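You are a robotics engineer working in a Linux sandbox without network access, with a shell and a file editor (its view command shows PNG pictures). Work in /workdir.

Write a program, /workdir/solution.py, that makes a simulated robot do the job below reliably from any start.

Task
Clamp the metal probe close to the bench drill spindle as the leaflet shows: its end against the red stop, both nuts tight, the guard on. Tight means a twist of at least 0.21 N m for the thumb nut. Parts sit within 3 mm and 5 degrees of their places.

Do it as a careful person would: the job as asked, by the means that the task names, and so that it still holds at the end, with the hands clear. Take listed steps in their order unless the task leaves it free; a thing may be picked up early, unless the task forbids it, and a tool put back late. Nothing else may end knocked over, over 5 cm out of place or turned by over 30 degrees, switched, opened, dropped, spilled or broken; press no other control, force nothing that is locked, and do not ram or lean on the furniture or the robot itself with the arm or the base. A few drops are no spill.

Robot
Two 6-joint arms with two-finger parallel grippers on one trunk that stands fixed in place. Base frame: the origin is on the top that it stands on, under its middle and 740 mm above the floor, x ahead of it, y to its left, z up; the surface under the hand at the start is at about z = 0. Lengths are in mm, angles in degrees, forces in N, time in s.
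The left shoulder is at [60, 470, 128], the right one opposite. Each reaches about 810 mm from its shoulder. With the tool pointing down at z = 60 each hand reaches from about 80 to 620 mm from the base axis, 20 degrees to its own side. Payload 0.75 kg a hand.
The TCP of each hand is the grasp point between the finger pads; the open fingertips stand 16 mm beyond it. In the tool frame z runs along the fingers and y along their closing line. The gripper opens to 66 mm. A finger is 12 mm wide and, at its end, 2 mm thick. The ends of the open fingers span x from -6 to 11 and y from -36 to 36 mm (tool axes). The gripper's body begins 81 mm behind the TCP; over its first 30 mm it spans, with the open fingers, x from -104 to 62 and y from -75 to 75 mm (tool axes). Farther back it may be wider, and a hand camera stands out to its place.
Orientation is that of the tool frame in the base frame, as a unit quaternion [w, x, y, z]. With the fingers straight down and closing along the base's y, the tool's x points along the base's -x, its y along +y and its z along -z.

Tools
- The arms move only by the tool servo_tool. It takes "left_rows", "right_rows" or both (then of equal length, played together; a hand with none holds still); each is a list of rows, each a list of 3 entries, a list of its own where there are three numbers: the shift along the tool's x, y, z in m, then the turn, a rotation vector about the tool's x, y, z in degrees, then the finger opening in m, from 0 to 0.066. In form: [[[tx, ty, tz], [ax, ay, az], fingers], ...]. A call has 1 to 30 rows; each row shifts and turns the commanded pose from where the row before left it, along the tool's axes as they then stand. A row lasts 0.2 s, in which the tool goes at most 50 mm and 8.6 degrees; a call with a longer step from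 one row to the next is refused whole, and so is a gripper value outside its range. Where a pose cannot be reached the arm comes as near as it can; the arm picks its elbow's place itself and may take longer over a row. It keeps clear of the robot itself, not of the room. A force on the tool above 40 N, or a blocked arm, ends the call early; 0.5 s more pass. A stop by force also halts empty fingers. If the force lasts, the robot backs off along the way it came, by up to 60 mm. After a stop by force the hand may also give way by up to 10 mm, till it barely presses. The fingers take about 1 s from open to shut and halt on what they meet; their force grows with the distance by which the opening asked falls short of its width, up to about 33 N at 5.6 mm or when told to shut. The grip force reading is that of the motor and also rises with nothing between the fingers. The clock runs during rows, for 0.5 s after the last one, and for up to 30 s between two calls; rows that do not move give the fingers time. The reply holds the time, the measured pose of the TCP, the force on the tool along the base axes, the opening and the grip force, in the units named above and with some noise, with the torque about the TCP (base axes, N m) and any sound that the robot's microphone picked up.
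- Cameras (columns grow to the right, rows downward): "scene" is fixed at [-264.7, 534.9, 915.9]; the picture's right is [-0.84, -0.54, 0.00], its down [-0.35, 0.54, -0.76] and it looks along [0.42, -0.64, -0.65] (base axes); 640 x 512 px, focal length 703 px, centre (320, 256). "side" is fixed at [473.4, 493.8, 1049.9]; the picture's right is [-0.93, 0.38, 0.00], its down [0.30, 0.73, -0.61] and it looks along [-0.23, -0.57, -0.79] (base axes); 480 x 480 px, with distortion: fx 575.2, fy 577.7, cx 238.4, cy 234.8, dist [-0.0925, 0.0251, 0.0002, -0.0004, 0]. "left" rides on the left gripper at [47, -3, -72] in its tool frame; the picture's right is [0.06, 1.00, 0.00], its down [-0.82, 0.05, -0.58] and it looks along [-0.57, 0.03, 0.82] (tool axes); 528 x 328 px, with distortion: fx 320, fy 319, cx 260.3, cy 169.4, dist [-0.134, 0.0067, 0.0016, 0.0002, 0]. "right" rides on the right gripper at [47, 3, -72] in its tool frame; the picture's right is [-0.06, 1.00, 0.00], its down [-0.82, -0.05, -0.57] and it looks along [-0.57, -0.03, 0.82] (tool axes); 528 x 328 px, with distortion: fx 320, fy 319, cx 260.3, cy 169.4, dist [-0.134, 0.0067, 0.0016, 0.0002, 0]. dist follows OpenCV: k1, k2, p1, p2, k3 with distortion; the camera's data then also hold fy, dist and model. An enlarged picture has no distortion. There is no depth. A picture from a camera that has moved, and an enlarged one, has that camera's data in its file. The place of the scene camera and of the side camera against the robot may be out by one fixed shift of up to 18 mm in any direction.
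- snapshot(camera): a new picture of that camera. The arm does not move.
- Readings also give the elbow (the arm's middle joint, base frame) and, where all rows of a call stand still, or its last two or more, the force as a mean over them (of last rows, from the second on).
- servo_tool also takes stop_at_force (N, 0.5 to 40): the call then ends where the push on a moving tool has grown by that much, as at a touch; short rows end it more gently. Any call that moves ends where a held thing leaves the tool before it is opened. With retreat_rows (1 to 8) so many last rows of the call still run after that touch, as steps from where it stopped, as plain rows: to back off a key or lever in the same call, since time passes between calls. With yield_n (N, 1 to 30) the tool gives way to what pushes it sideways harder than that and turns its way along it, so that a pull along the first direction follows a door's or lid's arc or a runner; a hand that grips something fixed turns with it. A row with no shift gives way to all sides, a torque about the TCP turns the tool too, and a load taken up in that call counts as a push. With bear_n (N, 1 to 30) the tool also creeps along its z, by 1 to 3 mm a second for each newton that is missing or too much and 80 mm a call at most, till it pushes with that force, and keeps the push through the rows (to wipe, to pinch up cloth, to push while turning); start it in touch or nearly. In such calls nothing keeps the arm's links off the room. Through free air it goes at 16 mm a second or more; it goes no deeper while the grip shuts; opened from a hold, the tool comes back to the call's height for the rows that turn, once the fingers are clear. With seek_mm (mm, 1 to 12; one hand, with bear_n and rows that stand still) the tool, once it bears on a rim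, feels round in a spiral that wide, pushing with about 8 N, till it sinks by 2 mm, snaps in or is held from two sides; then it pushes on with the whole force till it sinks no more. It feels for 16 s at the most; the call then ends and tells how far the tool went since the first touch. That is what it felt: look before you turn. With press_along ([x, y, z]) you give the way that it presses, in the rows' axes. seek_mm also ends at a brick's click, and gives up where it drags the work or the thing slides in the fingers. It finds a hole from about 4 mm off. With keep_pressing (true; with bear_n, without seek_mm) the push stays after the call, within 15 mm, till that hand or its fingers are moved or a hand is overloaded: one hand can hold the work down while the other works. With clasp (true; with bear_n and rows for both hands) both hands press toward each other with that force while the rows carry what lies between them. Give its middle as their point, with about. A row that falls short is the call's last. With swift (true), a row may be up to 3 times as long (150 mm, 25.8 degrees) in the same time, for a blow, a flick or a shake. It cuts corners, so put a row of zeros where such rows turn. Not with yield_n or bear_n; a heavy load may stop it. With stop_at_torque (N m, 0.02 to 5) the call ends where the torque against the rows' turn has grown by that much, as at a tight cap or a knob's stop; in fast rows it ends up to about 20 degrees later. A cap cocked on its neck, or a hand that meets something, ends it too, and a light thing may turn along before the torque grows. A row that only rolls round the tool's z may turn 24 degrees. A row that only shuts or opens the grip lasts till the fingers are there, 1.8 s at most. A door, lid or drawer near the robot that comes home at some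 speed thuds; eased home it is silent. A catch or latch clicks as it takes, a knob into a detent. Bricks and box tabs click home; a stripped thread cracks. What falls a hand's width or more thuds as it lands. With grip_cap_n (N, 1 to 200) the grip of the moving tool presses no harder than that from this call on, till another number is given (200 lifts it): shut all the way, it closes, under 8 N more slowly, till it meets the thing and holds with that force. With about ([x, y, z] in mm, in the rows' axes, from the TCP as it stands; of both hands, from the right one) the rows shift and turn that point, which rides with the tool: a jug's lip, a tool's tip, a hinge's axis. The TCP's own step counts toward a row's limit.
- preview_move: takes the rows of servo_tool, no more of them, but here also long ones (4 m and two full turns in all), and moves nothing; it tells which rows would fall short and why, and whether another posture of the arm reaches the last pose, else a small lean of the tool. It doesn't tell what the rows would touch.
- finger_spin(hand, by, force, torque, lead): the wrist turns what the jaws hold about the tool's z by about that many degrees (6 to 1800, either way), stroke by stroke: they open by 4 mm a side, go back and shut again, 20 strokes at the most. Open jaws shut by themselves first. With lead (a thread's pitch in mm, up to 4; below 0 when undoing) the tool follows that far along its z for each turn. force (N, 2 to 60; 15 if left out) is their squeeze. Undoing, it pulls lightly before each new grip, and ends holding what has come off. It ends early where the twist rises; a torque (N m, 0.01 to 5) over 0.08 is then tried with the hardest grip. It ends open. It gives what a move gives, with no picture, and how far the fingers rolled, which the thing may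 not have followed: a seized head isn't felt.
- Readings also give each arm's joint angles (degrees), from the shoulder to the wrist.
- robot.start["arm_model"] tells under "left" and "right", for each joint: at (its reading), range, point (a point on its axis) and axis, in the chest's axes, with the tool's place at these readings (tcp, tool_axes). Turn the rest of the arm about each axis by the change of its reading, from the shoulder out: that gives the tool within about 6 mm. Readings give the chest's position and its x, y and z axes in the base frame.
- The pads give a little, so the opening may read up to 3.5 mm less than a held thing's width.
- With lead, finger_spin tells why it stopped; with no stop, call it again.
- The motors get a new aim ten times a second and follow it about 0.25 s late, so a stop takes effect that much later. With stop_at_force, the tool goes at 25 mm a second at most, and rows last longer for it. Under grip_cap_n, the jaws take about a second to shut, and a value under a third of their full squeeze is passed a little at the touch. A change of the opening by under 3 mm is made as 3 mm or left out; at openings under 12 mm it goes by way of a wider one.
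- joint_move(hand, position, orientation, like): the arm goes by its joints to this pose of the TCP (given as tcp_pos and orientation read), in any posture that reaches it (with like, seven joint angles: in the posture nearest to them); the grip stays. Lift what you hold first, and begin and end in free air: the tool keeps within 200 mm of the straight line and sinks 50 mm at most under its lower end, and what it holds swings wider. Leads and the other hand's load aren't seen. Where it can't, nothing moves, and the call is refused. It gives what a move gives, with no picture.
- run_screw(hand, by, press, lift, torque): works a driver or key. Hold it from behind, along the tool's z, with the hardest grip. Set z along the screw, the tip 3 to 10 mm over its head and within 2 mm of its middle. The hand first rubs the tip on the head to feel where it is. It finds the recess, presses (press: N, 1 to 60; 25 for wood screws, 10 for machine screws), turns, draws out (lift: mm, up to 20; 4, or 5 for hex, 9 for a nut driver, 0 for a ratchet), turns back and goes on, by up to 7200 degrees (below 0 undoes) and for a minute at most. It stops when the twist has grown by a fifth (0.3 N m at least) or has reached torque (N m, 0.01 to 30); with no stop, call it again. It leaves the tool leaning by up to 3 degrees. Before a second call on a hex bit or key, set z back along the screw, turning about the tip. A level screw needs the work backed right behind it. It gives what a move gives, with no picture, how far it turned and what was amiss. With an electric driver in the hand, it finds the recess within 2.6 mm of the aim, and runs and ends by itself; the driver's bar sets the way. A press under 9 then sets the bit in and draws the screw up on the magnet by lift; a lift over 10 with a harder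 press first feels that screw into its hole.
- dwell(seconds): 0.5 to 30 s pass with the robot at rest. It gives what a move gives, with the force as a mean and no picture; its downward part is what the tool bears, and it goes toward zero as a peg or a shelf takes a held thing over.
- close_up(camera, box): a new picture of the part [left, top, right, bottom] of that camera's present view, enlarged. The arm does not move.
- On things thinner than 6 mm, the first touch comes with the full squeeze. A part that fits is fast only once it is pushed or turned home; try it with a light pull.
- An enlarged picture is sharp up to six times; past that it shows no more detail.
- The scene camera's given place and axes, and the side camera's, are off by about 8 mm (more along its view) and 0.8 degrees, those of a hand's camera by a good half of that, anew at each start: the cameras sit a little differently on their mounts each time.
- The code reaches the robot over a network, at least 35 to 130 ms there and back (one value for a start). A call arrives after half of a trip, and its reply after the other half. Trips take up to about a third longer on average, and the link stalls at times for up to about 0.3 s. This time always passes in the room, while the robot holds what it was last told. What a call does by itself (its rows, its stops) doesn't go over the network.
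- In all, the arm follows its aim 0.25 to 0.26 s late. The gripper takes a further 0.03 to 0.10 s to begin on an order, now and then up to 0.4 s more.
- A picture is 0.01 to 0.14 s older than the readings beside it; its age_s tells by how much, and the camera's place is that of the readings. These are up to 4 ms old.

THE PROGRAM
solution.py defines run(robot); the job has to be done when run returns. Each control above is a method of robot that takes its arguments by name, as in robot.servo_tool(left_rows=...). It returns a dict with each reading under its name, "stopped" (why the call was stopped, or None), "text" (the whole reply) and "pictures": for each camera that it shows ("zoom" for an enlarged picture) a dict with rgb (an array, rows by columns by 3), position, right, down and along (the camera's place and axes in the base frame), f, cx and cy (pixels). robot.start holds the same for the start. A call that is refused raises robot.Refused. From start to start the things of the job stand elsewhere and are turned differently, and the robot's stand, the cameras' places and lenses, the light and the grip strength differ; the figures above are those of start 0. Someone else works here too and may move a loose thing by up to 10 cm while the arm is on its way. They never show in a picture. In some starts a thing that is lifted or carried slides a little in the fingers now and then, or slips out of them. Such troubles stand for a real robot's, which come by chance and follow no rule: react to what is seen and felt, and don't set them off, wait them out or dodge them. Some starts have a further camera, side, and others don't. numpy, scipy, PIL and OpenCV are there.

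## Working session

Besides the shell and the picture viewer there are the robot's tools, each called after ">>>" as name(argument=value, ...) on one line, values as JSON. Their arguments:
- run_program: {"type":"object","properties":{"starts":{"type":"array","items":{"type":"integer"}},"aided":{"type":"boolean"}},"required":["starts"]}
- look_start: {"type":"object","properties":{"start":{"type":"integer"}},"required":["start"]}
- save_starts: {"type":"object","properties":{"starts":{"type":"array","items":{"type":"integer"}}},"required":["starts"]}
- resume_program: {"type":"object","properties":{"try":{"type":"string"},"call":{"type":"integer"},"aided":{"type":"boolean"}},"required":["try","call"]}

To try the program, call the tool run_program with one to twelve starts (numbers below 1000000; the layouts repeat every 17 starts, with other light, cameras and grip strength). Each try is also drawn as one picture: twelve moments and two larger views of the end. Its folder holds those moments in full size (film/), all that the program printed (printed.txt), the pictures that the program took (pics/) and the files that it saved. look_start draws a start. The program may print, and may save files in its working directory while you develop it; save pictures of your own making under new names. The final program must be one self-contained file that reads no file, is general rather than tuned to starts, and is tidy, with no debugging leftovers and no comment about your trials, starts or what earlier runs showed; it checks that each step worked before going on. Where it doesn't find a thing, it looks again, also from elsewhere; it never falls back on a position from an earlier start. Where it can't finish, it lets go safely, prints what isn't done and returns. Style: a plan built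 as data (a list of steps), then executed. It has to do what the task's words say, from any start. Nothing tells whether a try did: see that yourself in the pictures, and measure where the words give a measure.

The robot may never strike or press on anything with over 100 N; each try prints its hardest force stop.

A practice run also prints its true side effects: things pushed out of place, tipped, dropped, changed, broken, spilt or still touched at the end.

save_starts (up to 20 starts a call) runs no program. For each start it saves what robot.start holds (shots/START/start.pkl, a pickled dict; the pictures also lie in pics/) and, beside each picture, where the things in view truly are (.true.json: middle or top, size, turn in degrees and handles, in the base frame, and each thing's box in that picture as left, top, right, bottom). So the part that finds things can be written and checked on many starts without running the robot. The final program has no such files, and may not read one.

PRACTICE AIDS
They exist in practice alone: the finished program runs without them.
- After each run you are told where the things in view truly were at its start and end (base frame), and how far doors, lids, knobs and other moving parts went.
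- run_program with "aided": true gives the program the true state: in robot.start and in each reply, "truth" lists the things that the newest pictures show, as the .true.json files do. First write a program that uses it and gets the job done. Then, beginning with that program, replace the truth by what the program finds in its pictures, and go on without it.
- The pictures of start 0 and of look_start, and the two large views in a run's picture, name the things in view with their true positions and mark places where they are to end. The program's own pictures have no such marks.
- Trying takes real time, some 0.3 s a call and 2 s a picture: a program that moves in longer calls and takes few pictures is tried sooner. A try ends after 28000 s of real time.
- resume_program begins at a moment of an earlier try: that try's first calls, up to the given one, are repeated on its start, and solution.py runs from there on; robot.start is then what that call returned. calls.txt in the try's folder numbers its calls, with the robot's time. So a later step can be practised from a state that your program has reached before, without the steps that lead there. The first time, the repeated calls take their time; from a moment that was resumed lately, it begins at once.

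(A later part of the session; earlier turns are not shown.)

```bash
cd /workdir && cat src/10_geom.py src/20_shape.py src/30_models.py src/35_kinds.py
```

```text
import functools
import itertools
from typing import Callable, NamedTuple

import cv2
import numpy as np
from scipy import ndimage
from scipy.sparse.csgraph import dijkstra
from scipy.spatial import ConvexHull
from scipy.spatial.transform import Rotation

# --------------------------------------------------------------------------- geometry
# Lengths are in mm, angles in degrees, poses are 4 x 4 matrices.

EX, EY, EZ = np.eye(3)


def unit(v):
    v = np.asarray(v, float)
    return v / np.maximum(np.linalg.norm(v, axis=-1, keepdims=True), 1e-12)


def shift(x=0.0, y=0.0, z=0.0):
    pose = np.eye(4)
    pose[:3, 3] = x, y, z
    return pose


def turn(x=0.0, y=0.0, z=0.0):
    """The pose that turns by this rotation vector."""
    pose = np.eye(4)
    pose[:3, :3] = cv2.Rodrigues(np.radians([float(x), float(y), float(z)]))[0]
    return pose


def twist(v):
    """The pose of six numbers: a shift and a rotation vector."""
    return shift(*v[:3]) @ turn(*v[3:])


def untwist(pose):
    return np.r_[pose[:3, 3], Rotation.from_matrix(pose[:3, :3]).as_rotvec(degrees=True)]


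def inv(pose):
    out = np.eye(4)
    out[:3, :3] = pose[:3, :3].T
    out[:3, 3] = -pose[:3, :3].T @ pose[:3, 3]
    return out


def carry(pose, points):
    return np.asarray(points, float) @ pose[:3, :3].T + pose[:3, 3]


def frame(axes, origin):
    """The pose with these axes (columns), made exactly square."""
    u, _, vt = np.linalg.svd(np.asarray(axes, float))
    pose = shift(*origin)
    pose[:3, :3] = u @ vt
    return pose


def heading(pose):
    return float(np.degrees(np.arctan2(pose[1, 0] - pose[0, 1], pose[0, 0] + pose[1, 1])))


def angle_between(a, b):
    return float(np.degrees(np.arccos(np.clip(unit(a) @ unit(b), -1, 1))))


def tilt(pose):
    return angle_between(pose[:3, 2], EZ)


def wrap(angle, period=360.0):
    return (angle + period / 2) % period - period / 2


def align(a, b):
    """The smallest turn that takes the direction a to the direction b."""
    return turn(*unit(np.cross(a, b)) * angle_between(a, b))


def between(a, b, share):
    """The pose so far along the straight way from a to b."""
    return a @ twist(untwist(inv(a) @ b) * share)


# --------------------------------------------------------------------------- shapes


def hull(points):
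    """A convex body as the planes that bound it."""
    return np.unique(np.round(ConvexHull(np.asarray(points, float)).equations, 5), axis=0)


def corners(low, high):
    return np.array(list(itertools.product(*zip(low, high))), float)


def ring(count):
    a = (np.arange(count) + 0.5) * 2 * np.pi / count
    return np.c_[np.cos(a), np.sin(a), np.zeros(count)]


def cloud(points, step=7.0):
    """Points all over the convex body that has these corners."""
    points = np.asarray(points, float)
    faces = points[ConvexHull(points).simplices]
    count = int(np.ptp(faces, axis=1).max() / step * 1.5) + 1
    shares = np.array([(i, j, count - i - j) for i in range(count + 1) for j in range(count + 1 - i)]) / count
    dense = np.vstack([points, np.einsum('sk,fkd->fsd', shares, faces).reshape(-1, 3)])
    return dense[np.unique(np.floor(dense / step), axis=0, return_index=True)[1]]


def moved(bodies, pose):
    back = inv(pose)
    return [planes @ back for planes in bodies]


def hidden(points, eye, bodies, margin=-0.7):
    """Which points lie behind one of the bodies, grown by margin, as seen from the eye."""
    out = np.zeros(len(points), bool)
    for planes in bodies:
        start = planes[:, :3] @ eye + planes[:, 3] - margin
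        slope = (points - eye) @ planes[:, :3].T
        slope[np.abs(slope) < 1e-9] = 1e-9
        cut = -start / slope
        enter = np.where(slope < 0, cut, 0.0).max(axis=1)
        leave = np.where(slope > 0, cut, 1.0).min(axis=1)
        out |= np.maximum(enter, 0.0) < np.minimum(leave, 1.0)
    return out


class Shape:
    """A rigid thing as a camera sees it: points along its edges, and the bodies that hide them.

    An edge counts where it is the thing's outline; a crease also where both its faces show.
    """

    def __init__(self, step=1.5):
        self.step = step
        self.edges = np.zeros((0, 14))
        self.barrels = []
        self.bodies = []
        self.points = np.zeros((0, 3))

    def _add(self, points, along, face_a, face_b, crease, weight):
        n = len(points)
        columns = [np.broadcast_to(unit(v), (n, 3)) for v in (along, face_a, face_b)]
        rows = np.c_[(points, *columns, np.full(n, float(crease)), np.full(n, weight))]
        self.edges = np.vstack([self.edges, rows])

    def body(self, points):
        self.bodies.append(hull(points))
        self.points = np.vstack([self.points, points])
        return self

    def line(self, a, b, face_a, face_b, crease=True, weight=1.0, step=None):
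        a, b = np.array(a, float), np.array(b, float)
        n = max(2, int(np.linalg.norm(b - a) / (step or self.step)))
        share = (np.arange(n)[:, None] + 1) / (n + 1)
        self._add(a + share * (b - a), b - a, face_a, face_b, crease, weight)
        return self

    def hole(self, centre, radius, chamfer=0.6, up=1.0):
        """The two rims of a chamfered hole in a level face."""
        out = ring(max(16, int(6.3 * radius / self.step)))
        face, slope, along = up * EZ, up * EZ - out, np.cross(EZ, out)
        self._add(np.array(centre) + (radius + chamfer) * out, along, face, face, True, 1.0)
        self._add(np.array(centre) + radius * out - chamfer * face, along, slope, -out, True, 1.0)
        return self

    def box(self, low, high, crease=True, weight=1.0, step=None):
        ends = np.array([low, high], float)
        for k in range(3):
            i, j = (k + 1) % 3, (k + 2) % 3
            for side_i, side_j in itertools.product((0, 1), (0, 1)):
                a = np.zeros(3)
                a[i], a[j], a[k] = ends[side_i, i], ends[side_j, j], ends[0, k]
                b = a + np.eye(3)[k] * (ends[1, k] - ends[0, k])
                self.line(a, b, np.eye(3)[i] * (2 * side_i - 1), np.eye(3)[j] * (2 * side_j - 1),
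                          crease, weight, step)
        return self.body(corners(low, high))

    def lathe(self, centre, profile, creases=(), weight=1.0):
        """A convex turned body; the profile holds (radius, height) from the bottom up."""
        centre = np.array([*centre, 0.0])
        path = np.array([(0, profile[0][1]), *profile, (0, profile[-1][1])], float)
        normals = unit(np.diff(path, axis=0)[:, ::-1] * [1, -1])
        for k, (radius, z) in enumerate(profile):
            out = ring(max(16, int(6.3 * radius / self.step)))
            faces = [n[0] * out + n[1] * EZ for n in normals[k:k + 2]]
            self._add(centre + radius * out + z * EZ, np.cross(EZ, out), *faces, k in creases, weight)
        for (r0, z0), (r1, z1) in zip(profile, profile[1:]):
            if r0 == r1 and z1 - z0 > 2 * self.step:
                heights = np.arange(z0 + self.step, z1 - self.step / 2, self.step)
                self.barrels.append((centre, r0, heights, weight))
        return self.body(np.vstack([centre + r * ring(12) + z * EZ for r, z in profile]))

    def outline(self, eye):
        """Points, directions and weights of the edges that face an eye in the shape's frame."""
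        sight = unit(eye - self.edges[:, :3])
        a = np.einsum('ij,ij->i', sight, self.edges[:, 6:9])
        b = np.einsum('ij,ij->i', sight, self.edges[:, 9:12])
        keep = ((a > 0) != (b > 0)) | ((np.minimum(a, b) > 0.1) & (self.edges[:, 12] > 0))
        parts = [self.edges[keep][:, [0, 1, 2, 3, 4, 5, 13]]]
        for centre, radius, heights, weight in self.barrels:
            way = (eye - centre) * [1, 1, 0]
            sine = radius / max(np.linalg.norm(way), 1e-9)
            if sine < 0.7:
                for side in (-1, 1):
                    out = sine * unit(way) + side * np.sqrt(1 - sine ** 2) * np.cross(EZ, unit(way))
                    points = centre + radius * out + heights[:, None] * EZ
                    parts.append(np.c_[points, np.tile([0, 0, 1, weight], (len(heights), 1))])
        rows = np.vstack(parts)
        rows = rows[~hidden(rows[:, :3], eye, self.bodies)]
        return rows[:, :3], rows[:, 3:6], rows[:, 6]


# --------------------------------------------------------------------------- the kit and the hand
# The plate's frame lies in the middle of its top, with y toward the drill and x toward the column.
# A part's frame lies on its underside, in the axis of the hole that finds its pin first.

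PLATE_HALF = np.array([65.0, 138.0])
PLATE_HEIGHT = 14.0
STUD_X, STUD_YS, STUD_HEIGHT = -16.0, (18.0, -68.0), 62.0
GUIDE_X, GUIDE_HEIGHT = -39.0, 44.0
PROBE_X, PROBE_HALF, PROBE_RADIUS = 3.0, 90.0, 2.0
STOP_Y, STOP_RADIUS, STOP_PIN_HEIGHT = -109.4, 11.0, 22.0
GUARD_X, GUARD_Y, GUARD_PIN_HEIGHT = -41.0, 96.0, 12.0
SPINDLE, COLUMN = (3.0, 96.0), (47.0, 96.0)
SCREWS = ((54.0, -118.0), (-54.0, -118.0), (-54.0, 111.0))

TALLEST = 270.0  # nothing on the bench reaches higher

# Upright cylinders as (x, y, radius, foot, top).
DRILL = [(*SPINDLE, 10, 19, 29), (*SPINDLE, 9, 29, 88), (*SPINDLE, 23.5, 88, 215), (*SPINDLE, 28.5, 125, 163),
         (*COLUMN, 16, 0, 12), (*COLUMN, 11.5, 0, 200), (*COLUMN, 24, 125, 163), (25, 96, 24, 125, 163),
         (20, 96, 22, 215, 238), (62, 100, 22, 170, 238)]
PINS = ([(STUD_X, y, 3.8, 0, STUD_HEIGHT) for y in STUD_YS] + [(GUIDE_X, y, 3.0, 0, GUIDE_HEIGHT) for y in STUD_YS]
        + [(PROBE_X, STOP_Y, 4.0, 0, STOP_PIN_HEIGHT)]
        + [(GUARD_X, GUARD_Y + y, 2.5, 0, GUARD_PIN_HEIGHT) for y in (-22, 22)])


def cylinder(x, y, radius, foot, top):
    return np.vstack([[x, y, z] + radius * ring(12) for z in (foot, top)])


def plate_shape():
    shape = Shape(1.2)
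    for axis, side in itertools.product((0, 1), (-1, 1)):
        out, along = side * np.eye(3)[axis], np.eye(3)[1 - axis] * PLATE_HALF[1 - axis]
        middle = out * (PLATE_HALF[axis] - 0.2)
        shape.line(middle - along - 0.4 * out, middle + along - 0.4 * out, EZ, EZ + out, False, 1.5, 3.0)
        shape.line(middle - along - 0.4 * EZ, middle + along - 0.4 * EZ, out, EZ + out, True, 1.0, 3.0)
    shape.body(corners((*-PLATE_HALF, -PLATE_HEIGHT), (*PLATE_HALF, 0)))
    for x, y, radius, _, top in PINS:
        cone = 2.3 if top == STUD_HEIGHT else 1.2
        shape.lathe((x, y), [(radius, 0), (radius, top - cone), (radius - 1.15, top)], (1, 2), 0.25)
    for screw in SCREWS:
        shape.lathe(screw, [(3.85, 0), (3.85, 2.5), (3.35, 3)], weight=2.0)
    shape.lathe(COLUMN, [(15.9, 0), (15.9, 11), (15, 12)], weight=0.5)
    shape.lathe(SPINDLE, [(10, 19.2), (10, 28.3)], weight=0.5)
    for body in DRILL[1:4] + DRILL[5:8]:
        shape.body(cylinder(*body))
    return shape


def cradle_shape():
    shape = Shape(1.5)
    profile = [(-35, 0), (33, 0), (33, 24), (22.5, 24), (19, 20.5), (15.5, 24), (-35, 24)]
    sides = list(zip(profile, profile[1:] + profile[:1]))
    normals = [(b[1] - a[1], 0, a[0] - b[0]) for a, b in sides]
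    for k, (a, b) in enumerate(sides):
        for y in (-14, 14):
            shape.line((a[0], y, a[1]), (b[0], y, b[1]), normals[k], y * EY)
        shape.line((a[0], -14, a[1]), (a[0], 14, a[1]), normals[k], normals[k - 1])
    for z, up in ((24, 1), (0, -1)):
        shape.hole((0, 0, z), 4.25, up=up).hole((-23, 0, z), 3.35, up=up)
    for low, high in ((-35, 15.5), (22.5, 33)):
        shape.body(corners((low, -14, 0), (high, 14, 24)))
    return shape.body(corners((-35, -14, 0), (33, 14, 20.5)))


def strap_shape():
    shape = Shape(1.3).box((-32.6, -10, 0), (27.8, 10, 9.5))
    for z, up in ((9.5, 1), (0, -1)):
        shape.hole((0, 0, z), 4.2, up=up).hole((-23, 0, z), 3.3, up=up)
    return shape


def collar_shape():
    shape = Shape(0.8).lathe((0, 0), [(8.9, 0), (9.5, 0.6), (9.5, 8.4), (8.9, 9)], (0, 1, 2, 3))
    return shape.hole((0, 0, 9), 4.5, 1.0).hole((0, 0, 0), 4.5, 1.0, -1)


def nut_shape():
    shape = Shape(1.0).lathe((0, 0), [(9, 0), (9, 7)], (0,))
    shape.lathe((0, 0), [(14, 7), (14.8, 7.8), (14.8, 18.2), (14, 19)], (0, 3))
    return shape.hole((0, 0, 19), 4.1).hole((0, 0, 0), 4.1, up=-1)


def stop_shape():
    return Shape(1.0).lathe((0, 0), [(11, 0), (11, 34.5), (9.5, 36)], (0, 1, 2)).hole((0, 0, 0), 4.2, up=-1)


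def guard_shape():
    shape = Shape(1.3).box((-1.3, -30.5, 21), (1.3, 30.5, 58), crease=False)
    shape.bodies.clear()  # the pane is clear
    shape.box((-8, -31, 0), (8, 31, 13.6)).body(corners((-3.4, -16, 13), (3.4, 16, 19)))
    return shape.hole((0, -22, 13.6), 2.7, 0.3).hole((0, 22, 13.6), 2.7, 0.3)


def probe_shape():
    """The probe lies along its own z."""
    return Shape(2.5).lathe((0, 0), [(PROBE_RADIUS, -PROBE_HALF), (PROBE_RADIUS, PROBE_HALF)], (0, 1), 1.0)


PLATE = plate_shape()

TIP = np.array([3.3, 0.0, 17.2])  # the middle of the fingertips, in the tool's frame
FULL_OPENING = 66.0
FINGER = np.array([(-1.7, -0.1, 17.2), (8.3, -0.1, 17.2), (-1.7, 2, 17.2), (8.3, 2, 17.2), (-24, 6, -45), (21, 6, -45),
                   (-24, 16, -45), (21, 30, -45), (-24, 6, -72), (21, 6, -72), (-24, 30, -72), (21, 30, -72)])
HAND_BODY = [
    np.array([(x, y, z) for z in (-97, -76) for x, y in ((-22, -75), (-22, 75), (18, -75), (18, 75), (30, -20), (30, 20))]),
    corners((30, -12, -88), (62, 12, -64)),  # the hand camera
    np.array([(x, y, z) for y in (-22, 22) for x, z in ((-60, -82), (-104, -100), (-94, -132), (-20, -125), (-20, -95))]),
    corners((-42, -26, -225), (24, 26, -97))]  # the wrist


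def finger_points(opening):
    return [(FINGER + [0, opening / 2, 0]) * [1, side, 1] for side in (-1, 1)]


def finger_shape(opening):
    shape = Shape(1.0)
    toward_camera = (1, 0, -1)
    for side in (-1, 1):
        for a, b in (((8.3, -0.16, 17.3), (-1.65, -0.16, 17.3)), ((8.3, 1.5, 17.3), (14.15, 14.5, -12)),
                     ((-1.65, -0.16, 17.3), (-15.95, 3.85, -22))):
            a, b = ((np.array(p) + [0, opening / 2, 0]) * [1, side, 1] for p in (a, b))
            shape.line(a, b, toward_camera, toward_camera)
    return shape


class Kind:
    """A kind of part: its looks, the ways in which it can lie, and the ways to hold it.

    The first rest is the way it comes. A pinch is a point, the way along which the fingers close
    on it, and the width between them.
    """

    def __init__(self, name, count, shape, colour, rests, symmetries, pinches, painted=None):
        self.name, self.count, self.shape, self.colour = name, count, shape, colour
        self.symmetries, self.pinches = symmetries, pinches
        self.round = len(symmetries) > 2
        self.painted = shape.points if painted is None else painted
        self.rests = [shift(z=-carry(rest, shape.points)[:, 2].min()) @ rest for rest in rests]
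        self.middle = (shape.points.min(axis=0) + shape.points.max(axis=0)) / 2
        self.cloud = cloud(shape.points, 4.0)


UPRIGHT, OVERTURNED, ON_SIDE, ON_OTHER_SIDE = np.eye(4), turn(x=180), turn(x=90), turn(x=-90)
ROUND = [turn(z=angle) for angle in range(0, 360, 15)]

CRADLE = Kind('cradle', 2, cradle_shape(), 'black', [UPRIGHT, OVERTURNED, ON_SIDE, ON_OTHER_SIDE], [UPRIGHT],
              [((-3, 0, 12), EY, 28)])
STRAP = Kind('strap', 2, strap_shape(), 'grey', [UPRIGHT, OVERTURNED, ON_SIDE, ON_OTHER_SIDE], [UPRIGHT],
             [((-3, 0, 4.8), EY, 20)])
COLLAR = Kind('collar', 2, collar_shape(), 'black', [UPRIGHT, ON_SIDE], ROUND, [((0, 0, 4.8), EY, 19)])
NUT = Kind('thumb nut', 2, nut_shape(), 'yellow', [UPRIGHT, OVERTURNED, ON_SIDE], ROUND, [((0, 0, 12), EY, 29.6)])
STOP = Kind('end stop', 1, stop_shape(), 'red', [UPRIGHT, OVERTURNED, ON_SIDE], ROUND, [((0, 0, 18), EY, 22)])
GUARD = Kind('guard', 1, guard_shape(), 'yellow', [UPRIGHT, turn(y=98)], [UPRIGHT, turn(z=180)],
             [((0, 0, 7), EY, 62)], painted=corners((-8, -31, 0), (8, 31, 13.6)))
PROBE = Kind('probe', 1, probe_shape(), 'grey', [ON_SIDE], [UPRIGHT, turn(y=180)], [((0, -2, 14), EX, 4)])
PROBE.rests.insert(0, shift(z=24) @ PROBE.rests[0])  # on its wooden rest
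KINDS = [CRADLE, STRAP, COLLAR, NUT, STOP, GUARD, PROBE]
```

```bash
cd /workdir && cat src/40_view.py src/45_find.py src/50_kin.py
```

```text
# --------------------------------------------------------------------------- seeing


class View:
    """A picture with its lens, its camera's pose, and the bodies that stand in its way."""

    def __init__(self, picture, pose, blockers=()):
        self.picture = picture
        self.rgb = np.asarray(picture['rgb'], np.float32)
        self.smooth = cv2.GaussianBlur(self.rgb, (0, 0), 0.7)
        self.size = np.array(self.rgb.shape[1::-1])
        self.focal = np.array([picture['f'], picture.get('fy', picture['f'])], float)
        self.centre = np.array([picture['cx'], picture['cy']], float) - 0.5
        self.dist = np.array(picture.get('dist', np.zeros(5)), float)
        self.pose = pose
        self.blockers = list(blockers)

    @property
    def eye(self):
        return self.pose[:3, 3]

    def project(self, points):
        """The pixels of points; what lies far outside the picture stays outside."""
        local = (np.asarray(points, float) - self.eye) @ self.pose[:3, :3]
        depth = np.maximum(local[..., 2], 1e-3)
        x, y = local[..., 0] / depth, local[..., 1] / depth
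        r2 = np.minimum(x * x + y * y, 1.8)
        k1, k2, p1, p2, k3 = self.dist
        gain = 1 + r2 * (k1 + r2 * (k2 + r2 * k3))
        bent = np.stack([x * gain + 2 * p1 * x * y + p2 * (r2 + 2 * x * x),
                         y * gain + 2 * p2 * x * y + p1 * (r2 + 2 * y * y)], axis=-1)
        return np.clip(bent, -50, 50) * self.focal + self.centre

    def ground(self, pixels, height):
        """Where the rays through pixels meet the level of this height; rays that rise end far off."""
        bent = (np.asarray(pixels, float) - self.centre) / self.focal
        flat = cv2.undistortPoints(bent.reshape(-1, 1, 2), np.eye(3), self.dist).reshape(bent.shape)
        rays = flat @ self.pose[:3, :2].T + self.pose[:3, 2]
        return self.eye + rays * (height - self.eye[2]) / np.minimum(rays[..., 2:], -0.02)

    def grid(self, step):
        return np.stack(np.meshgrid(*(np.arange(step / 2, n, step) for n in self.size)), axis=-1)

    def colours(self):
        """Masks of the kit's colours, judged against the wood of the bench."""
        r, g, b = np.log(self.smooth + 4).transpose(2, 0, 1)
        warm, red, bright = r - b, r - g, (r + g + b) / 3
        wood = (warm > 0.5) & (warm < 1.3) & (red > 0.17) & (red < 0.5) & (r > 4.2)
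        usual = [np.median(v[wood]) for v in (warm, red, bright)] if wood.mean() > 0.01 else (0.8, 0.27, 4.6)
        warm, red, bright = warm - usual[0], red - usual[1], bright - usual[2]
        return {'black': (bright < -0.85) & (warm < 0.2), 'grey': (warm < -0.4 * usual[0]) & (bright > -0.6),
                'red': red > 0.65, 'yellow': (warm > 0.55) & (red < 0.65)}

    def inside(self, pixels, margin=2.0):
        return np.all((pixels > margin) & (pixels < self.size - 1 - margin), axis=-1)

    def shows(self, points, blockers=()):
        points = np.asarray(points, float)
        return self.inside(self.project(points)) & ~hidden(points, self.eye, [*self.blockers, *blockers], 0.0)

    def sample(self, pixels):
        pixels = np.asarray(pixels, np.float32)
        grid = pixels.reshape(len(pixels), -1, 2)
        colours = cv2.remap(self.smooth, grid, None, cv2.INTER_CUBIC, borderMode=cv2.BORDER_REPLICATE)
        return colours.reshape(*pixels.shape[:-1], 3)


class Edges:
    """The edges that a view shows near those of a shape at a supposed pose."""

    STEP = 0.5
    CHOICES = 4

    def __init__(self, view, shape, pose, reach, blockers=()):
        self.view = view
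        points, along, weight = shape.outline(carry(inv(pose), view.eye))
        keep = view.shows(carry(pose, points), blockers)
        self.points, along, self.weight = points[keep], along[keep], weight[keep]
        if not keep.any():
            return
        placed = carry(pose, self.points)
        self.pixels = view.project(placed)
        self.scale = view.focal[0] / np.linalg.norm(placed - view.eye, axis=1)
        run = view.project(carry(pose, self.points + 0.05 * along)) - self.pixels
        self.weight = self.weight * np.clip(np.linalg.norm(run, axis=1) / (0.03 * self.scale), 0, 1)
        run = unit(run)
        self.normal = run[:, ::-1] * [1, -1]
        span = float(np.clip(reach * np.median(self.scale), 3.0, 70.0))
        offsets = np.arange(-span - 1, span + 1.01, self.STEP)
        rays = self.pixels[:, None] + offsets[None, :, None] * self.normal[:, None]
        profile = sum(view.sample(rays + k * run[:, None]) for k in (-1.5, 0, 1.5)) / 3
        slope = np.linalg.norm(ndimage.gaussian_filter1d(profile, 1.2, axis=1, order=1), axis=2) / self.STEP
        level = ndimage.gaussian_filter1d(profile.mean(axis=2), 8, axis=1)
        contrast = slope / (level + 40) * view.inside(rays, 0.5)
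        middle = slope[:, 1:-1]
        peaks = np.where((middle > slope[:, :-2]) & (middle >= slope[:, 2:]), contrast[:, 1:-1], 0.0)
        near = np.exp(-0.5 * (offsets[1:-1] / span) ** 2)
        best = np.argsort(-peaks * near, axis=1)[:, :self.CHOICES]
        rows = np.arange(len(best))[:, None]
        left, top, right = (slope[rows, best + k] for k in range(3))
        fine = 0.5 * (left - right) / np.minimum(left - 2 * top + right, -1e-6)
        self.offsets = offsets[best + 1] + self.STEP * np.clip(fine, -1, 1)
        strength = np.maximum(peaks[rows, best] - 0.008, 0.0)
        self.strength = strength / (strength + 0.04)

    def position(self, pose):
        """How far across its edge each point has gone at this pose, in pixels."""
        return np.einsum('ij,ij->i', self.view.project(carry(pose, self.points)) - self.pixels, self.normal)

    def match(self, pose, blur):
        """Each point's miss, in pixels, and the trust in it, with so many mm allowed."""
        miss = self.offsets - self.position(pose)[:, None]
        width = np.maximum(blur * self.scale, 0.7)[:, None]
        trust = self.strength * np.exp(-0.5 * (miss / width) ** 2)
        rows, best = np.arange(len(miss)), trust.argmax(axis=1)
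        return miss[rows, best], trust[rows, best] * self.weight


class Fit:
    """A fitted pose, how well the edges bear it out (0 to 1), and what they tell of it."""

    def __init__(self, pose, score=0.0, support=0.0, information=np.zeros((6, 6))):
        self.pose, self.score, self.support, self.information = pose, score, support, information


def fit_shape(shape, views, guess, doubt, reach=4.0, blockers=(), start=None):
    """Fit a shape to the edges in the views. Doubt is that of the guess, along and about its axes."""
    doubt = np.asarray(doubt, float)
    prior = np.diag(doubt ** -2.0) if doubt.ndim == 1 else np.linalg.inv(doubt)
    nudges = [twist(0.01 * v) for v in np.eye(6)]
    pose = guess if start is None else start
    reaches = [reach / 2 ** k for k in range(8) if k == 0 or reach / 2 ** k > 0.35]
    for span in [reach, *reaches]:
        found = [Edges(view, shape, pose, 2 * span, blockers) for view in views]
        found = [edges for edges in found if len(edges.points)]
        if not found:
            return Fit(pose)
        slopes = [np.stack([edges.position(pose @ n) / 0.01 for n in nudges], axis=1) for edges in found]
        for blur in (span, 0.8 * span, 0.6 * span, 0.5 * span):
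            information, pull = np.zeros((6, 6)), np.zeros(6)
            for edges, slope in zip(found, slopes):
                miss, trust = edges.match(pose, blur)
                trust = trust / (1.0 + (edges.scale * max(0.25, blur)) ** 2)
                information += slope.T @ (slope * trust[:, None])
                pull += slope.T @ (miss * trust)
            pose = pose @ twist(np.linalg.solve(information + prior, pull - prior @ untwist(inv(guess) @ pose)))
    support = sum(edges.match(pose, 0.3)[1].sum() for edges in found)
    return Fit(pose, support / max(sum(edges.weight.sum() for edges in found), 1e-9), support, information)


# --------------------------------------------------------------------------- finding things

BENCH = np.array([(-20.0, -620.0), (560.0, 230.0)])  # the corners of the part of the bench that is searched
LYING = [4, 4, 1, 1, 1, 8]  # the doubt in the pose of a thing that lies on the bench, in the bench's axes


def in_axes(doubt, axes):
    """The spread that this doubt along and about other axes has in a thing's own; axes: its pose in those."""
    both = np.kron(np.eye(2), axes[:3, :3])
    return both.T @ np.diag(np.square(doubt)) @ both


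def best_fit(shape, views, guesses, doubt, reach, blockers=()):
    fits = [fit_shape(shape, views, guess, in_axes(doubt, guess), reach, blockers) for guess in guesses]
    return max(fits, key=lambda fit: fit.score * fit.support)


def match_outline(signs, inside, rim):
    """The best score (up to 2) and place of a patch that is of the colour inside and not on its rim."""
    kernel = (inside / max(inside.sum(), 1) - rim / max(rim.sum(), 1)).astype(np.float32)
    scores = cv2.filter2D(signs, -1, kernel, borderType=cv2.BORDER_CONSTANT)
    row, column = np.unravel_index(scores.argmax(), scores.shape)
    return float(scores[row, column]), row, column


def find_plate(view):
    """The plate's fit in a view, with no idea of where it stands."""
    step = 4.0
    xs, ys = (np.arange(low, high, step) for low, high in BENCH.T)
    points = np.stack([*np.meshgrid(xs, ys, indexing='ij'), np.full((len(xs), len(ys)), PLATE_HEIGHT)], axis=-1)
    columns, rows = np.clip(view.project(points).round().astype(int), 0, view.size - 1).transpose(2, 0, 1)
    seen = view.shows(points.reshape(-1, 3)).reshape(rows.shape)
    signs = (seen * np.where(view.colours['grey'][rows, columns], 1, -1)).astype(np.float32)
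    patch = np.stack(np.meshgrid(*[np.arange(-180, 181, step)] * 2, indexing='ij'), axis=-1)
    found = []
    for yaw in range(-90, 90, 3):
        out = (np.abs(patch @ turn(z=yaw)[:2, :2]) - PLATE_HALF).max(axis=-1)
        found.append((*match_outline(signs, out < 0, (out > 0) & (out < 20)), yaw))
    _, i, j, yaw = max(found)
    guesses = [shift(xs[i], ys[j], PLATE_HEIGHT) @ turn(z=yaw + flip) for flip in (0, 180)]
    return max((best_fit(PLATE, [view], guesses, [25, 25, 20, 5, 5, 6], reach) for reach in (12, 6)),
               key=lambda fit: fit.support)


def open_pixels(view, blockers):
    """The mask of the pixels that show the searched part of the bench."""
    points = view.ground(view.grid(4), 1.0)
    free = np.all((points[..., :2] > BENCH[0]) & (points[..., :2] < BENCH[1]), axis=-1)
    free &= ~hidden(points.reshape(-1, 3), view.eye, [*view.blockers, *blockers], 1.0).reshape(free.shape)
    return cv2.resize(free.astype(np.uint8), tuple(view.size), interpolation=cv2.INTER_NEAREST) > 0


def silhouette(view, kind, pose):
    """The outline of a part's coloured body, in pixels."""
    return cv2.convexHull(view.project(carry(pose, kind.painted)).astype(np.float32))[:, 0]


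def poses_for_blob(view, kind, signs, box, centre, level):
    """The poses in which a part of this kind would best fill a blob, each with its score."""
    left, top, width, height = box
    out = []
    for rest in kind.rests:
        rest = shift(z=level) @ rest
        middle = carry(rest, kind.painted).mean(axis=0)
        place = view.ground(centre, middle[2])
        spans = np.sort(np.ptp(carry(rest, kind.painted), axis=0)[:2])
        turns = [0] if kind.round and abs(rest[2, 2]) > 0.9 else np.arange(0, 180, min(12, 70 * spans[0] / spans[1]))
        found = []
        for yaw in turns:
            pose = shift(*place) @ turn(z=yaw) @ shift(*-middle) @ rest
            outline = silhouette(view, kind, pose) - centre
            if not 0.25 < width * height / max(np.prod(np.ptp(outline, axis=0)), 1) < 12:
                continue
            half = int(np.abs(outline).max()) + 5
            inside = np.zeros((2 * half + 1,) * 2, np.uint8)
            cv2.fillConvexPoly(inside, np.int32((outline + half) * 16), 1, shift=4)
            inside = cv2.erode(inside, np.ones((2, 2), np.uint8)) if inside.sum() > 150 * 9 else inside
            rim = cv2.dilate(inside, np.ones((7, 7), np.uint8)) - inside
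            x, y = max(left - 8, 0), max(top - 8, 0)
            score, row, column = match_outline(signs[y:top + height + 8, x:left + width + 8], inside, rim)
            found.append((score, shift(*view.ground((x + column, y + row), middle[2]) - place) @ pose))
        if found:
            out.append(max(found, key=lambda item: item[0]))
    return out


def find_parts(view, kinds, blockers, level=0.0):
    """All that look like parts of these kinds, lying on this level, as (merit, kind, pose)."""
    free = open_pixels(view, blockers)
    out = []
    for kind in kinds:
        mask = view.colours[kind.colour] & free
        signs = (free * np.where(mask, 1, -1)).astype(np.float32)
        _, _, boxes, centres = cv2.connectedComponentsWithStats(
            cv2.morphologyEx(mask.astype(np.uint8), cv2.MORPH_CLOSE, np.ones((3, 3), np.uint8)))
        for box, centre in zip(boxes[1:], centres[1:]):
            matches = poses_for_blob(view, kind, signs, box[:4], centre, level) if box[4] > 40 else []
            top = max([score for score, _ in matches], default=0.0)
            options = []
            for likeness, guess in matches:
                if likeness > max(1.15, top - 0.2):
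                    flips = (0,) if kind.round and abs(guess[2, 2]) > 0.9 else (0, 180)
                    fit = best_fit(kind.shape, [view], [spun(guess, kind.middle, a) for a in flips], LYING, 3.0, blockers)
                    usual = abs(guess[2, 3] - kind.rests[0][2, 3] - level) < 1 and guess[2, 2] > -0.1
                    options.append((likeness * fit.score * (1.15 if usual else 1.0), kind, fit.pose))
            out += sorted(options, key=lambda option: -option[0])[:1]
    return sorted(out, key=lambda option: -option[0])


def find_leaflet(views, blockers, behind):
    """The pose of the middle of the leaflet's foot, which stands behind this x; or None."""
    feet = []
    for view in views:
        pixels = view.grid(4)
        points = view.ground(pixels, 0.0)
        mask = view.colours['grey'][2::4, 2::4] & (points[..., 0] > behind) & (points[..., 1] < BENCH[1, 1] - 200)
        mask &= ~hidden(points.reshape(-1, 3), view.eye, [*view.blockers, *blockers], 6.0).reshape(mask.shape)
        _, labels, boxes, _ = cv2.connectedComponentsWithStats(
            cv2.morphologyEx(mask.astype(np.uint8), cv2.MORPH_OPEN, np.ones((5, 5), np.uint8)))
        feet += [points[labels == k] for k in range(1, len(boxes)) if boxes[k, 4] > 500]
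    if not feet:
        return None
    feet = np.vstack(feet)
    near = feet[feet[:, 0] < np.percentile(feet[:, 0], 0.5) + 60]
    middle = near.mean(axis=0)
    depth, yaw = max((np.percentile((near - middle) @ turn(z=yaw)[:3, 0], 1), yaw) for yaw in range(-15, 16))
    return shift(*middle) @ turn(z=yaw) @ shift(depth - 4)


def spun(pose, point, angle):
    """The pose turned about the upright through one of its points."""
    centre = carry(pose, point)
    return shift(*centre) @ turn(z=angle) @ shift(*-centre) @ pose


# --------------------------------------------------------------------------- arm kinematics

DOWN = turn(y=180)  # fingers down, closing along y, the camera looking along x
ALONG_FOREARM = turn(y=90)


class Chain:
    """The six joints of an arm."""

    GRAVITY = 9.81e-3
    # The links that the joints carry: the joint, the mass in kg, and where it lies in the joint's frame.
    MASSES = ((1, 0.79, (21, 0, 226)), (2, 0.32, (106, 0, 0)), (3, 0.41, (251, 7, 0)),
              (4, 0.12, (47, 0, 10)), (5, 0.84, (100, 0, 18)))
    AXES = (EZ, EY, EY, EX, EY, EX)

    def __init__(self, model, chest):
        points = np.array(model['point'], float)
        self.shoulder = points[1] + chest
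        self.upper = np.linalg.norm(points[3] - points[1])
        self.fore = np.linalg.norm(points[5] - points[3])
        self.hand = np.linalg.norm(np.array(model['tcp']) - points[5])
        rise = (points[3] - points[1])[2] / self.upper
        reach = np.sign((points[3] - points[1])[:2] @ (points[5] - points[1])[:2])
        self.crook = reach * np.degrees(np.arccos(rise)) - model['at'][1]
        self.limits = np.array([model['range'][k] for k in (0, 1, 3, 4, 5, 6)], float)

    def links(self, q):
        """The frame of each joint, and last the tool's."""
        elbow = self.upper * np.array([np.sin(np.radians(self.crook)), 0, np.cos(np.radians(self.crook))])
        steps = (shift(*self.shoulder) @ turn(z=q[0]), turn(y=q[1]), shift(*elbow) @ turn(y=q[2] - 90),
                 turn(x=q[3]), shift(self.fore) @ turn(y=q[4]), turn(x=q[5]), shift(self.hand) @ ALONG_FOREARM)
        return list(itertools.accumulate(steps, np.matmul))

    def joints(self, pose):
        """The joint angles for a pose of the tool, or None where the arm is too short."""
        x, y, z = pose[:3, 3] - self.hand * pose[:3, 2] - self.shoulder
        out = np.hypot(x, y)
        far = np.hypot(out, z)
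        a, b = self.upper, self.fore
        if not abs(a - b) + 50 < far < a + b:
            return None
        upper = np.degrees(np.arctan2(out, z) - np.arccos((a * a + far * far - b * b) / (2 * a * far)))
        bend = np.degrees(np.arccos((far * far - a * a - b * b) / (2 * a * b)))
        q = [np.degrees(np.arctan2(y, x)), upper - self.crook, bend + self.crook]
        m = inv(turn(z=q[0]) @ turn(y=q[1] + q[2] - 90)) @ pose @ inv(ALONG_FOREARM)
        wrist = np.arctan2(m[1, 0], -m[2, 0]), np.arccos(np.clip(m[0, 0], -1, 1)), np.arctan2(m[0, 1], m[0, 2])
        return np.r_[q, np.degrees(wrist)]

    def slack(self, pose):
        """How many degrees the pose keeps from the joints' ends and from a stretched elbow or wrist."""
        q = self.joints(pose)
        if q is None:
            return -90.0
        return min(np.min(q - self.limits[:, 0]), np.min(self.limits[:, 1] - q), q[2] - self.crook - 12, q[4] - 12)

    def torques(self, q):
        """The torque of the arm's own weight on each joint, in N m."""
        links = self.links(q)
        out = np.zeros(6)
        for joint, mass, place in self.MASSES:
            centre = carry(links[joint], place)
            for k in range(1, joint + 1):
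                axis, arm = links[k][:3, :3] @ self.AXES[k], centre - links[k][:3, 3]
                out[k] += mass * self.GRAVITY * (axis[1] * arm[0] - axis[0] * arm[1])
        return out


class Calibration:
    """Where the hand and its camera truly are at given readings, learnt from views of the plate.

    The unknowns are each joint's offset and its flex under weight, the camera's seat, and the plate's place.
    """

    DOUBT = np.array([0.01, 0.6, 0.6, 3, 3, 3, 0.01, 0.05, 0.12, 0.5, 0.5, 0.5,
                      4, 4, 8, 0.4, 0.4, 0.4, 300, 300, 90])
    FLOOR = np.diag(np.array([0.2, 0.2, 0.3, 0.08, 0.08, 0.05]) ** 2)

    def __init__(self, chain, mount):
        self.chain, self.given_mount = chain, mount
        self.values = np.zeros(len(self.DOUBT))
        self.sights = []

    def unpack(self, values=None):
        values = self.values if values is None else values
        return (values[:6], values[6:12], self.given_mount @ twist(values[12:18]),
                shift(*values[18:20], PLATE_HEIGHT) @ turn(z=values[20]))

    @property
    def mount(self):
        return self.unpack()[2]

    @property
    def plate(self):
        return self.unpack()[3]

    def error(self, q):
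        """By how much the true joint angles exceed those read."""
        return self.values[:6] + self.values[6:12] * self.chain.torques(q)

    def true(self, q):
        return self.chain.links(q + self.error(q))[-1]

    def readings(self, pose):
        """The joint readings at which the tool truly has this pose."""
        q = self.chain.joints(pose)
        return q - self.error(q - self.values[:6])

    def add(self, q, camera, fit):
        """Take in a fit of the plate at the readings q, or without readings a fit of the fingers."""
        spread = np.linalg.inv(fit.information + 1e-4 * np.eye(6)) + self.FLOOR
        weight = np.linalg.inv(np.linalg.cholesky(spread))
        torques = None if q is None else self.chain.torques(q)
        self.sights.append((q, torques, inv(fit.pose) @ camera, weight))

    def misses(self, values):
        offsets, flex, mount, plate = self.unpack(values)
        out = []
        for q, torques, seen, weight in self.sights:
            thing = np.eye(4) if q is None else inv(self.chain.links(q + offsets + flex * torques)[-1]) @ plate
            out.append(weight @ untwist(seen @ inv(mount) @ thing))
        return np.array(out)

    def solve(self, rounds=1):
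        for _ in range(rounds):
            misses = self.misses(self.values)
            trust = 1 / np.sqrt(1 + (misses ** 2).sum(axis=1, keepdims=True) / 20)
            slope = np.stack([((self.misses(self.values + step) - misses) * trust).ravel() / 0.01
                              for step in 0.01 * np.eye(len(self.values))], axis=1)
            prior = np.diag(self.DOUBT ** -2.0)
            self.values -= np.linalg.solve(slope.T @ slope + prior,
                                           slope.T @ (misses * trust).ravel() + prior @ self.values)
```

```bash
cd /workdir && cat src/60_room.py src/70_arm.py
```

```text
# --------------------------------------------------------------------------- keeping clear


def gap(bodies, pose, points):
    """How far the points keep from the bodies at this pose, at the least."""
    local = np.c_[carry(inv(pose), points), np.ones(len(points))].T
    return min((planes @ local).max(axis=0).min(initial=np.inf) for planes in bodies)


BODY_PLANES = [hull(points) for points in HAND_BODY]
BODY_CORNERS = np.vstack(HAND_BODY)


@functools.lru_cache(None)
def finger_planes(opening):
    return [hull(points) for points in finger_points(opening)]


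class Solid:
    """Something that is in the way of the hand and of its camera."""

    def __init__(self, points, bodies, pose):
        self.points, self.bodies, self.pose = points, bodies, pose

    @classmethod
    def of(cls, bodies, pose=np.eye(4), step=10.0):
        return cls(np.vstack([cloud(points, step) for points in bodies]), [hull(points) for points in bodies], pose)


class Part(Solid):
    def __init__(self, kind, pose, merit=0.0):
        super().__init__(kind.cloud, kind.shape.bodies, pose)
        self.kind, self.merit, self.mounted = kind, merit, False

    @property
    def middle(self):
        return carry(self.pose, self.kind.middle)


class Room:
    """The fixed things by name and the parts, as far as they are known. No hand goes below the floor."""

    def __init__(self):
        self.fixed, self.parts = {}, []
        self.floor = TALLEST

    def solids(self, without):
        return [solid for solid in [*self.fixed.values(), *self.parts] if solid not in without]

    def points(self, *without):
        return np.vstack([carry(solid.pose, solid.points) for solid in self.solids(without)])

    def bodies(self, *without):
        return [body for solid in self.solids(without) for body in moved(solid.bodies, solid.pose)]


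class Space:
    """The room that an arm has, with its fingers so far open and a load of points in them."""

    FOREARM_RADIUS = 42.0

    def __init__(self, chain, points, floor, opening, load=None):
        self.chain, self.points, self.floor = chain, points, floor
        ends = [*finger_points(round(opening)), *([] if load is None else [load])]
        self.end_planes = [hull(points) for points in ends]
        self.end_corners = np.vstack(ends)

    def gaps(self, pose):
        """The slack of the joints, and the room round the arm's body and round its fingers and load."""
        slack = self.chain.slack(pose)
        if slack < 0:
            return np.array([slack, 0.0, 0.0])
        links = self.chain.links(self.chain.joints(pose))
        elbow, wrist = links[2][:3, 3], links[4][:3, 3]
        along = np.clip((self.points - elbow) @ (wrist - elbow) / self.chain.fore ** 2, 0, 1)
        forearm = np.linalg.norm(self.points - elbow - along[:, None] * (wrist - elbow), axis=1).min()
        near = self.points[np.linalg.norm(self.points - carry(pose, (0, 0, -80)), axis=1) < 200]
        body = min(gap(BODY_PLANES, pose, near), forearm - self.FOREARM_RADIUS,
                   carry(pose, BODY_CORNERS)[:, 2].min() - self.floor)
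        ends = min(gap(self.end_planes, pose, near), carry(pose, self.end_corners)[:, 2].min() - self.floor)
        return np.array([slack, body, ends])

    def ease(self, poses):
        """How easily the arm works at all these poses: not at all below 0, with no worry at 12."""
        worst = 12.0
        for pose in poses:
            slack, body, ends = self.gaps(pose)
            worst = min(worst, 1.5 * (slack - 3), body - 6, 12 * (ends - 0.5))
            if worst < 0:
                break
        return worst

    def route(self, start, goal):
        """Joint angles from start to goal between which straight moves of the joints are free, or None."""
        def room(q):
            return self.gaps(self.chain.links(q)[-1])

        wanted = np.array([3.0, 22.0, 22.0])
        at_ends = [np.minimum(room(q) - 1.5, wanted) for q in (start, goal)]

        def free(q):
            needs = [least + REACHES.dot(np.abs(q - end)) / 12 for least, end in zip(at_ends, (start, goal))]
            return np.all(room(q) >= np.min([wanted, *needs], axis=0))

        def passable(a, b):
            shares = np.linspace(0, 1, int(REACHES @ np.abs(b - a) / 15) + 3)[1:-1]
            return all(free(a + share * (b - a)) for share in sorted(shares, key=lambda s: abs(s - 0.5)))

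        random = np.random.default_rng(0)
        nodes, known = [start, goal], {}
        for spread in (0, 8, 15, 25, 35, 45):
            tried = start + random.random((6 * spread, 1)) * (goal - start) + random.normal(0, spread, (6 * spread, 6))
            nodes += [q for q in tried if np.all(room(q) >= wanted)][:25]
            costs = np.linalg.norm((np.array(nodes)[:, None] - nodes) * REACHES, axis=2) + 20
            while True:
                for (i, j), ok in known.items():
                    costs[i, j] = costs[j, i] = costs[i, j] * ok
                before = dijkstra(costs, indices=1, return_predecessors=True)[1]
                if before[0] < 0:
                    break
                way = [0]
                while way[-1] != 1:
                    way.append(before[way[-1]])
                for leg in zip(way, way[1:]):
                    if leg not in known:
                        known[leg] = passable(nodes[leg[0]], nodes[leg[1]])
                    if not known[leg]:
                        break
                else:
                    return [nodes[k] for k in way]
        return None


REACHES = np.array([7.0, 7.0, 6.0, 2.5, 3.5, 1.8])  # about how many mm the hand goes for a degree of each joint


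# --------------------------------------------------------------------------- the arm


class Trouble(Exception):
    """A step did not work out."""


def camera_pose(picture):
    return frame(np.transpose([picture['right'], picture['down'], picture['along']]), picture['position'])


class Arm:
    """One arm and its camera. All poses that go in and out are true ones, as far as it is calibrated."""

    FRICTION = np.array([0.14, 0.36, 0.38, 0.17, 0.16, 0.13])  # by how much each moving joint trails its aim
    GAZE = unit((-0.43, 0.0, 0.9))  # the way from the camera to the middle of its free view

    def __init__(self, robot, side, room):
        self.robot, self.side, self.room = robot, side, room
        self.reply = robot.start
        self.chain = Chain(robot.start['arm_model'][side], np.array(robot.start['chest position']))
        self.calibration = Calibration(self.chain, inv(self.read()) @ camera_pose(robot.start['pictures'][side]))
        self.aim = self.read()
        self.opening = self.width
        self.goal = self.chain.joints(self.aim)
        self.sag, self.drag = np.zeros(6), np.zeros(6)
        self.held, self.in_hand = None, None
        self.picture_readings = None

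    # ----- readings

    def read(self):
        w, *vector = self.reply[f'{self.side}_orientation']
        return frame(Rotation.from_quat([*vector, w]).as_matrix(), self.reply[f'{self.side}_tcp_pos'])

    @property
    def readings(self):
        return self.chain.joints(self.read())

    @property
    def pose(self):
        return self.calibration.true(self.readings)

    @property
    def width(self):
        return self.reply[f'{self.side}_gripper_width']

    def space(self, opening=None, without=()):
        load = None if self.held is None else carry(self.in_hand, self.held.kind.shape.points)
        return Space(self.chain, self.room.points(self.held, *without), self.room.floor,
                     self.width if opening is None else opening, load)

    # ----- moving

    def aims(self, goals):
        """What to command so that the joints come to read these angles, one after the other."""
        out = []
        for q in goals:
            self.drag = np.clip(self.drag + (q - self.goal) / 0.1, -1, 1)
            self.goal = q
            out.append(self.chain.links(q + self.sag + self.drag * self.FRICTION)[-1])
        return out

    def play(self, aims, **options):
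        """Command these poses row by row; tell why the arm stopped early, if it did."""
        rows = []
        for aim in aims:
            step = untwist(inv(self.aim) @ aim)
            count = int(max(np.linalg.norm(step[:3]) / 48, np.linalg.norm(step[3:]) / 8.3)) + 1
            for pose in [between(self.aim, aim, (k + 1) / count) for k in range(count)]:
                step, self.aim = untwist(inv(self.aim) @ pose), pose
                rows.append([(step[:3] / 1000).tolist(), step[3:].tolist(), self.opening / 1000])
        for first in range(0, len(rows), 30):
            self.reply = self.robot.servo_tool(**{f'{self.side}_rows': rows[first:first + 30]}, **options)
            if self.reply['stopped']:
                log('STOP', self.reply['text'][:400])  #dev
                self.aim, self.goal = self.read(), self.readings
                return self.reply['stopped']
        return None

    def follow(self, poses, **options):
        if any(self.chain.joints(pose) is None for pose in poses):
            raise Trouble('a pose is out of reach')
        return self.play(self.aims([self.calibration.readings(pose) for pose in poses]), **options)

    def line(self, start, end, pace):
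        """Poses along a straight line, pace mm apart at most."""
        step = untwist(inv(start) @ end)
        count = int(max(np.linalg.norm(step[:3]), 3 * np.linalg.norm(step[3:])) / pace) + 1
        return [between(start, end, (k + 1) / count) for k in range(count)]

    def glide(self, *ends, pace=8.0, **options):
        """Go on from the last goal along straight lines."""
        corners = [self.calibration.true(self.goal), *ends]
        poses = [pose for a, b in zip(corners, ends) for pose in self.line(a, b, pace)]
        return self.follow(poses + poses[-1:], **options)

    def learn_sag(self, share=1.0):
        """In free air, take what the joints fall short by as their sag."""
        self.sag += share * np.clip(self.goal - self.readings, -2, 2)

    def travel(self, target):
        """Go to a pose through free air."""
        way = self.space().route(self.chain.joints(self.pose), self.chain.joints(target))
        if way is None:
            raise Trouble('there is no free way for the arm')
        poses = []
        for a, b in zip(way, way[1:]):
            count = int(max(np.linalg.norm((b - a) * REACHES) / 30, np.abs(b - a).max() / 7)) + 2
            shares = np.linspace(0, 1, count + 1)[1:]
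            shares = (shares + np.sin(shares * np.pi / 2) ** 2) / 2
            poses += [self.chain.links(a + share * (b - a))[-1] for share in [*shares, 1.0]]
        if self.follow(poses):
            raise Trouble('the arm met something on its way')
        self.learn_sag()

    def settle(self, target, way, point=TIP, tolerance=0.45):
        """Come to rest at a pose along a way, with the joints' friction taken up, till a point is on it."""
        goal = self.calibration.readings(target)
        back = self.calibration.readings(shift(*-10 * unit(way)) @ target) - goal
        back = np.where(np.abs(back) < 0.7, np.copysign(0.7, back), back)
        for attempt in range(9):
            if self.play(self.aims([goal + share * back for share in (1, 1, 0.6, 0.25, 0, 0, 0)])):
                raise Trouble('the arm met something')
            miss = carry(self.pose, point) - carry(target, point)
            along = miss @ unit(way)
            across = np.linalg.norm(miss - along * unit(way))
            turned = np.linalg.norm(untwist(inv(target) @ self.pose)[3:])
            log('  settle', attempt, miss, round(turned, 2), self.sag)  #dev
            if across < tolerance * (1 + 0.1 * attempt) and abs(along) < 1.2 and turned < 0.6:
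                return
            self.learn_sag(0.9 if attempt < 2 else 0.6)

    def grip(self, opening):
        """Set the fingers and give them time."""
        rows = 2 + int(abs(opening - self.width) / 16)
        self.opening = float(np.clip(opening, 0, FULL_OPENING))
        self.play([self.aim] * rows)

    # ----- looking

    def view(self, picture):
        camera = camera_pose(picture)
        camera[:3, 3] += self.picture_shift
        self.picture_readings = self.chain.joints(camera @ inv(self.calibration.given_mount))
        tool = self.calibration.true(self.picture_readings)
        blockers = moved(finger_planes(round(self.width)), tool)
        view = View(picture, tool @ self.calibration.mount, blockers)
        dump(view, tool, self)  #dev
        return view

    def look(self):
        picture = self.robot.snapshot(camera=self.side)['pictures'][self.side]
        self.picture_shift = (self.read() @ self.calibration.given_mount)[:3, 3] - picture['position']
        return self.view(picture)

    def zoom(self, view, points, margin=12):
        """An enlarged picture of where these points lie in a view."""
        pixels = view.project(points)
        low, high = pixels.min(axis=0) - margin, pixels.max(axis=0) + margin
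        half = view.size / 2 * np.clip(((high - low) / view.size).max(), 0.2, 1.0)
        middle = np.clip((low + high) / 2, half, view.size - half)
        box = [int(round(v)) for v in (*(middle - half), *(middle + half))]
        return self.view(self.robot.close_up(camera=self.side, box=box)['pictures']['zoom'])

    def viewpoint(self, point, distance, bearing=None, leans=(0, 15, 30)):
        """A free pose from which the camera sees a point, from this bearing if it can; or None."""
        space, bodies, here = self.space(), self.room.bodies(self.held), self.chain.joints(self.pose)
        options = []
        for yaw, lean, further in itertools.product(range(0, 360, 20), leans, (0, 50, 100)):
            pose = turn(z=yaw) @ turn(y=lean) @ DOWN
            pose = shift(*point - carry(pose, self.calibration.mount[:3, 3] + (distance + further) * self.GAZE)) @ pose
            if self.chain.slack(pose) > 6:
                off = np.linalg.norm((self.chain.joints(pose) - here) * REACHES) / 5 if bearing is None else abs(
                    wrap(yaw - bearing))
                options.append((off + further + 2 * leans.index(lean), pose))
        for _, pose in sorted(options, key=lambda option: option[0]):
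            eye = carry(pose, self.calibration.mount[:3, 3])
            if min(space.gaps(pose)[1:]) > 28 and not hidden((point + 45 * EZ)[None], eye, bodies, 5.0)[0]:
                return pose
        return None
```

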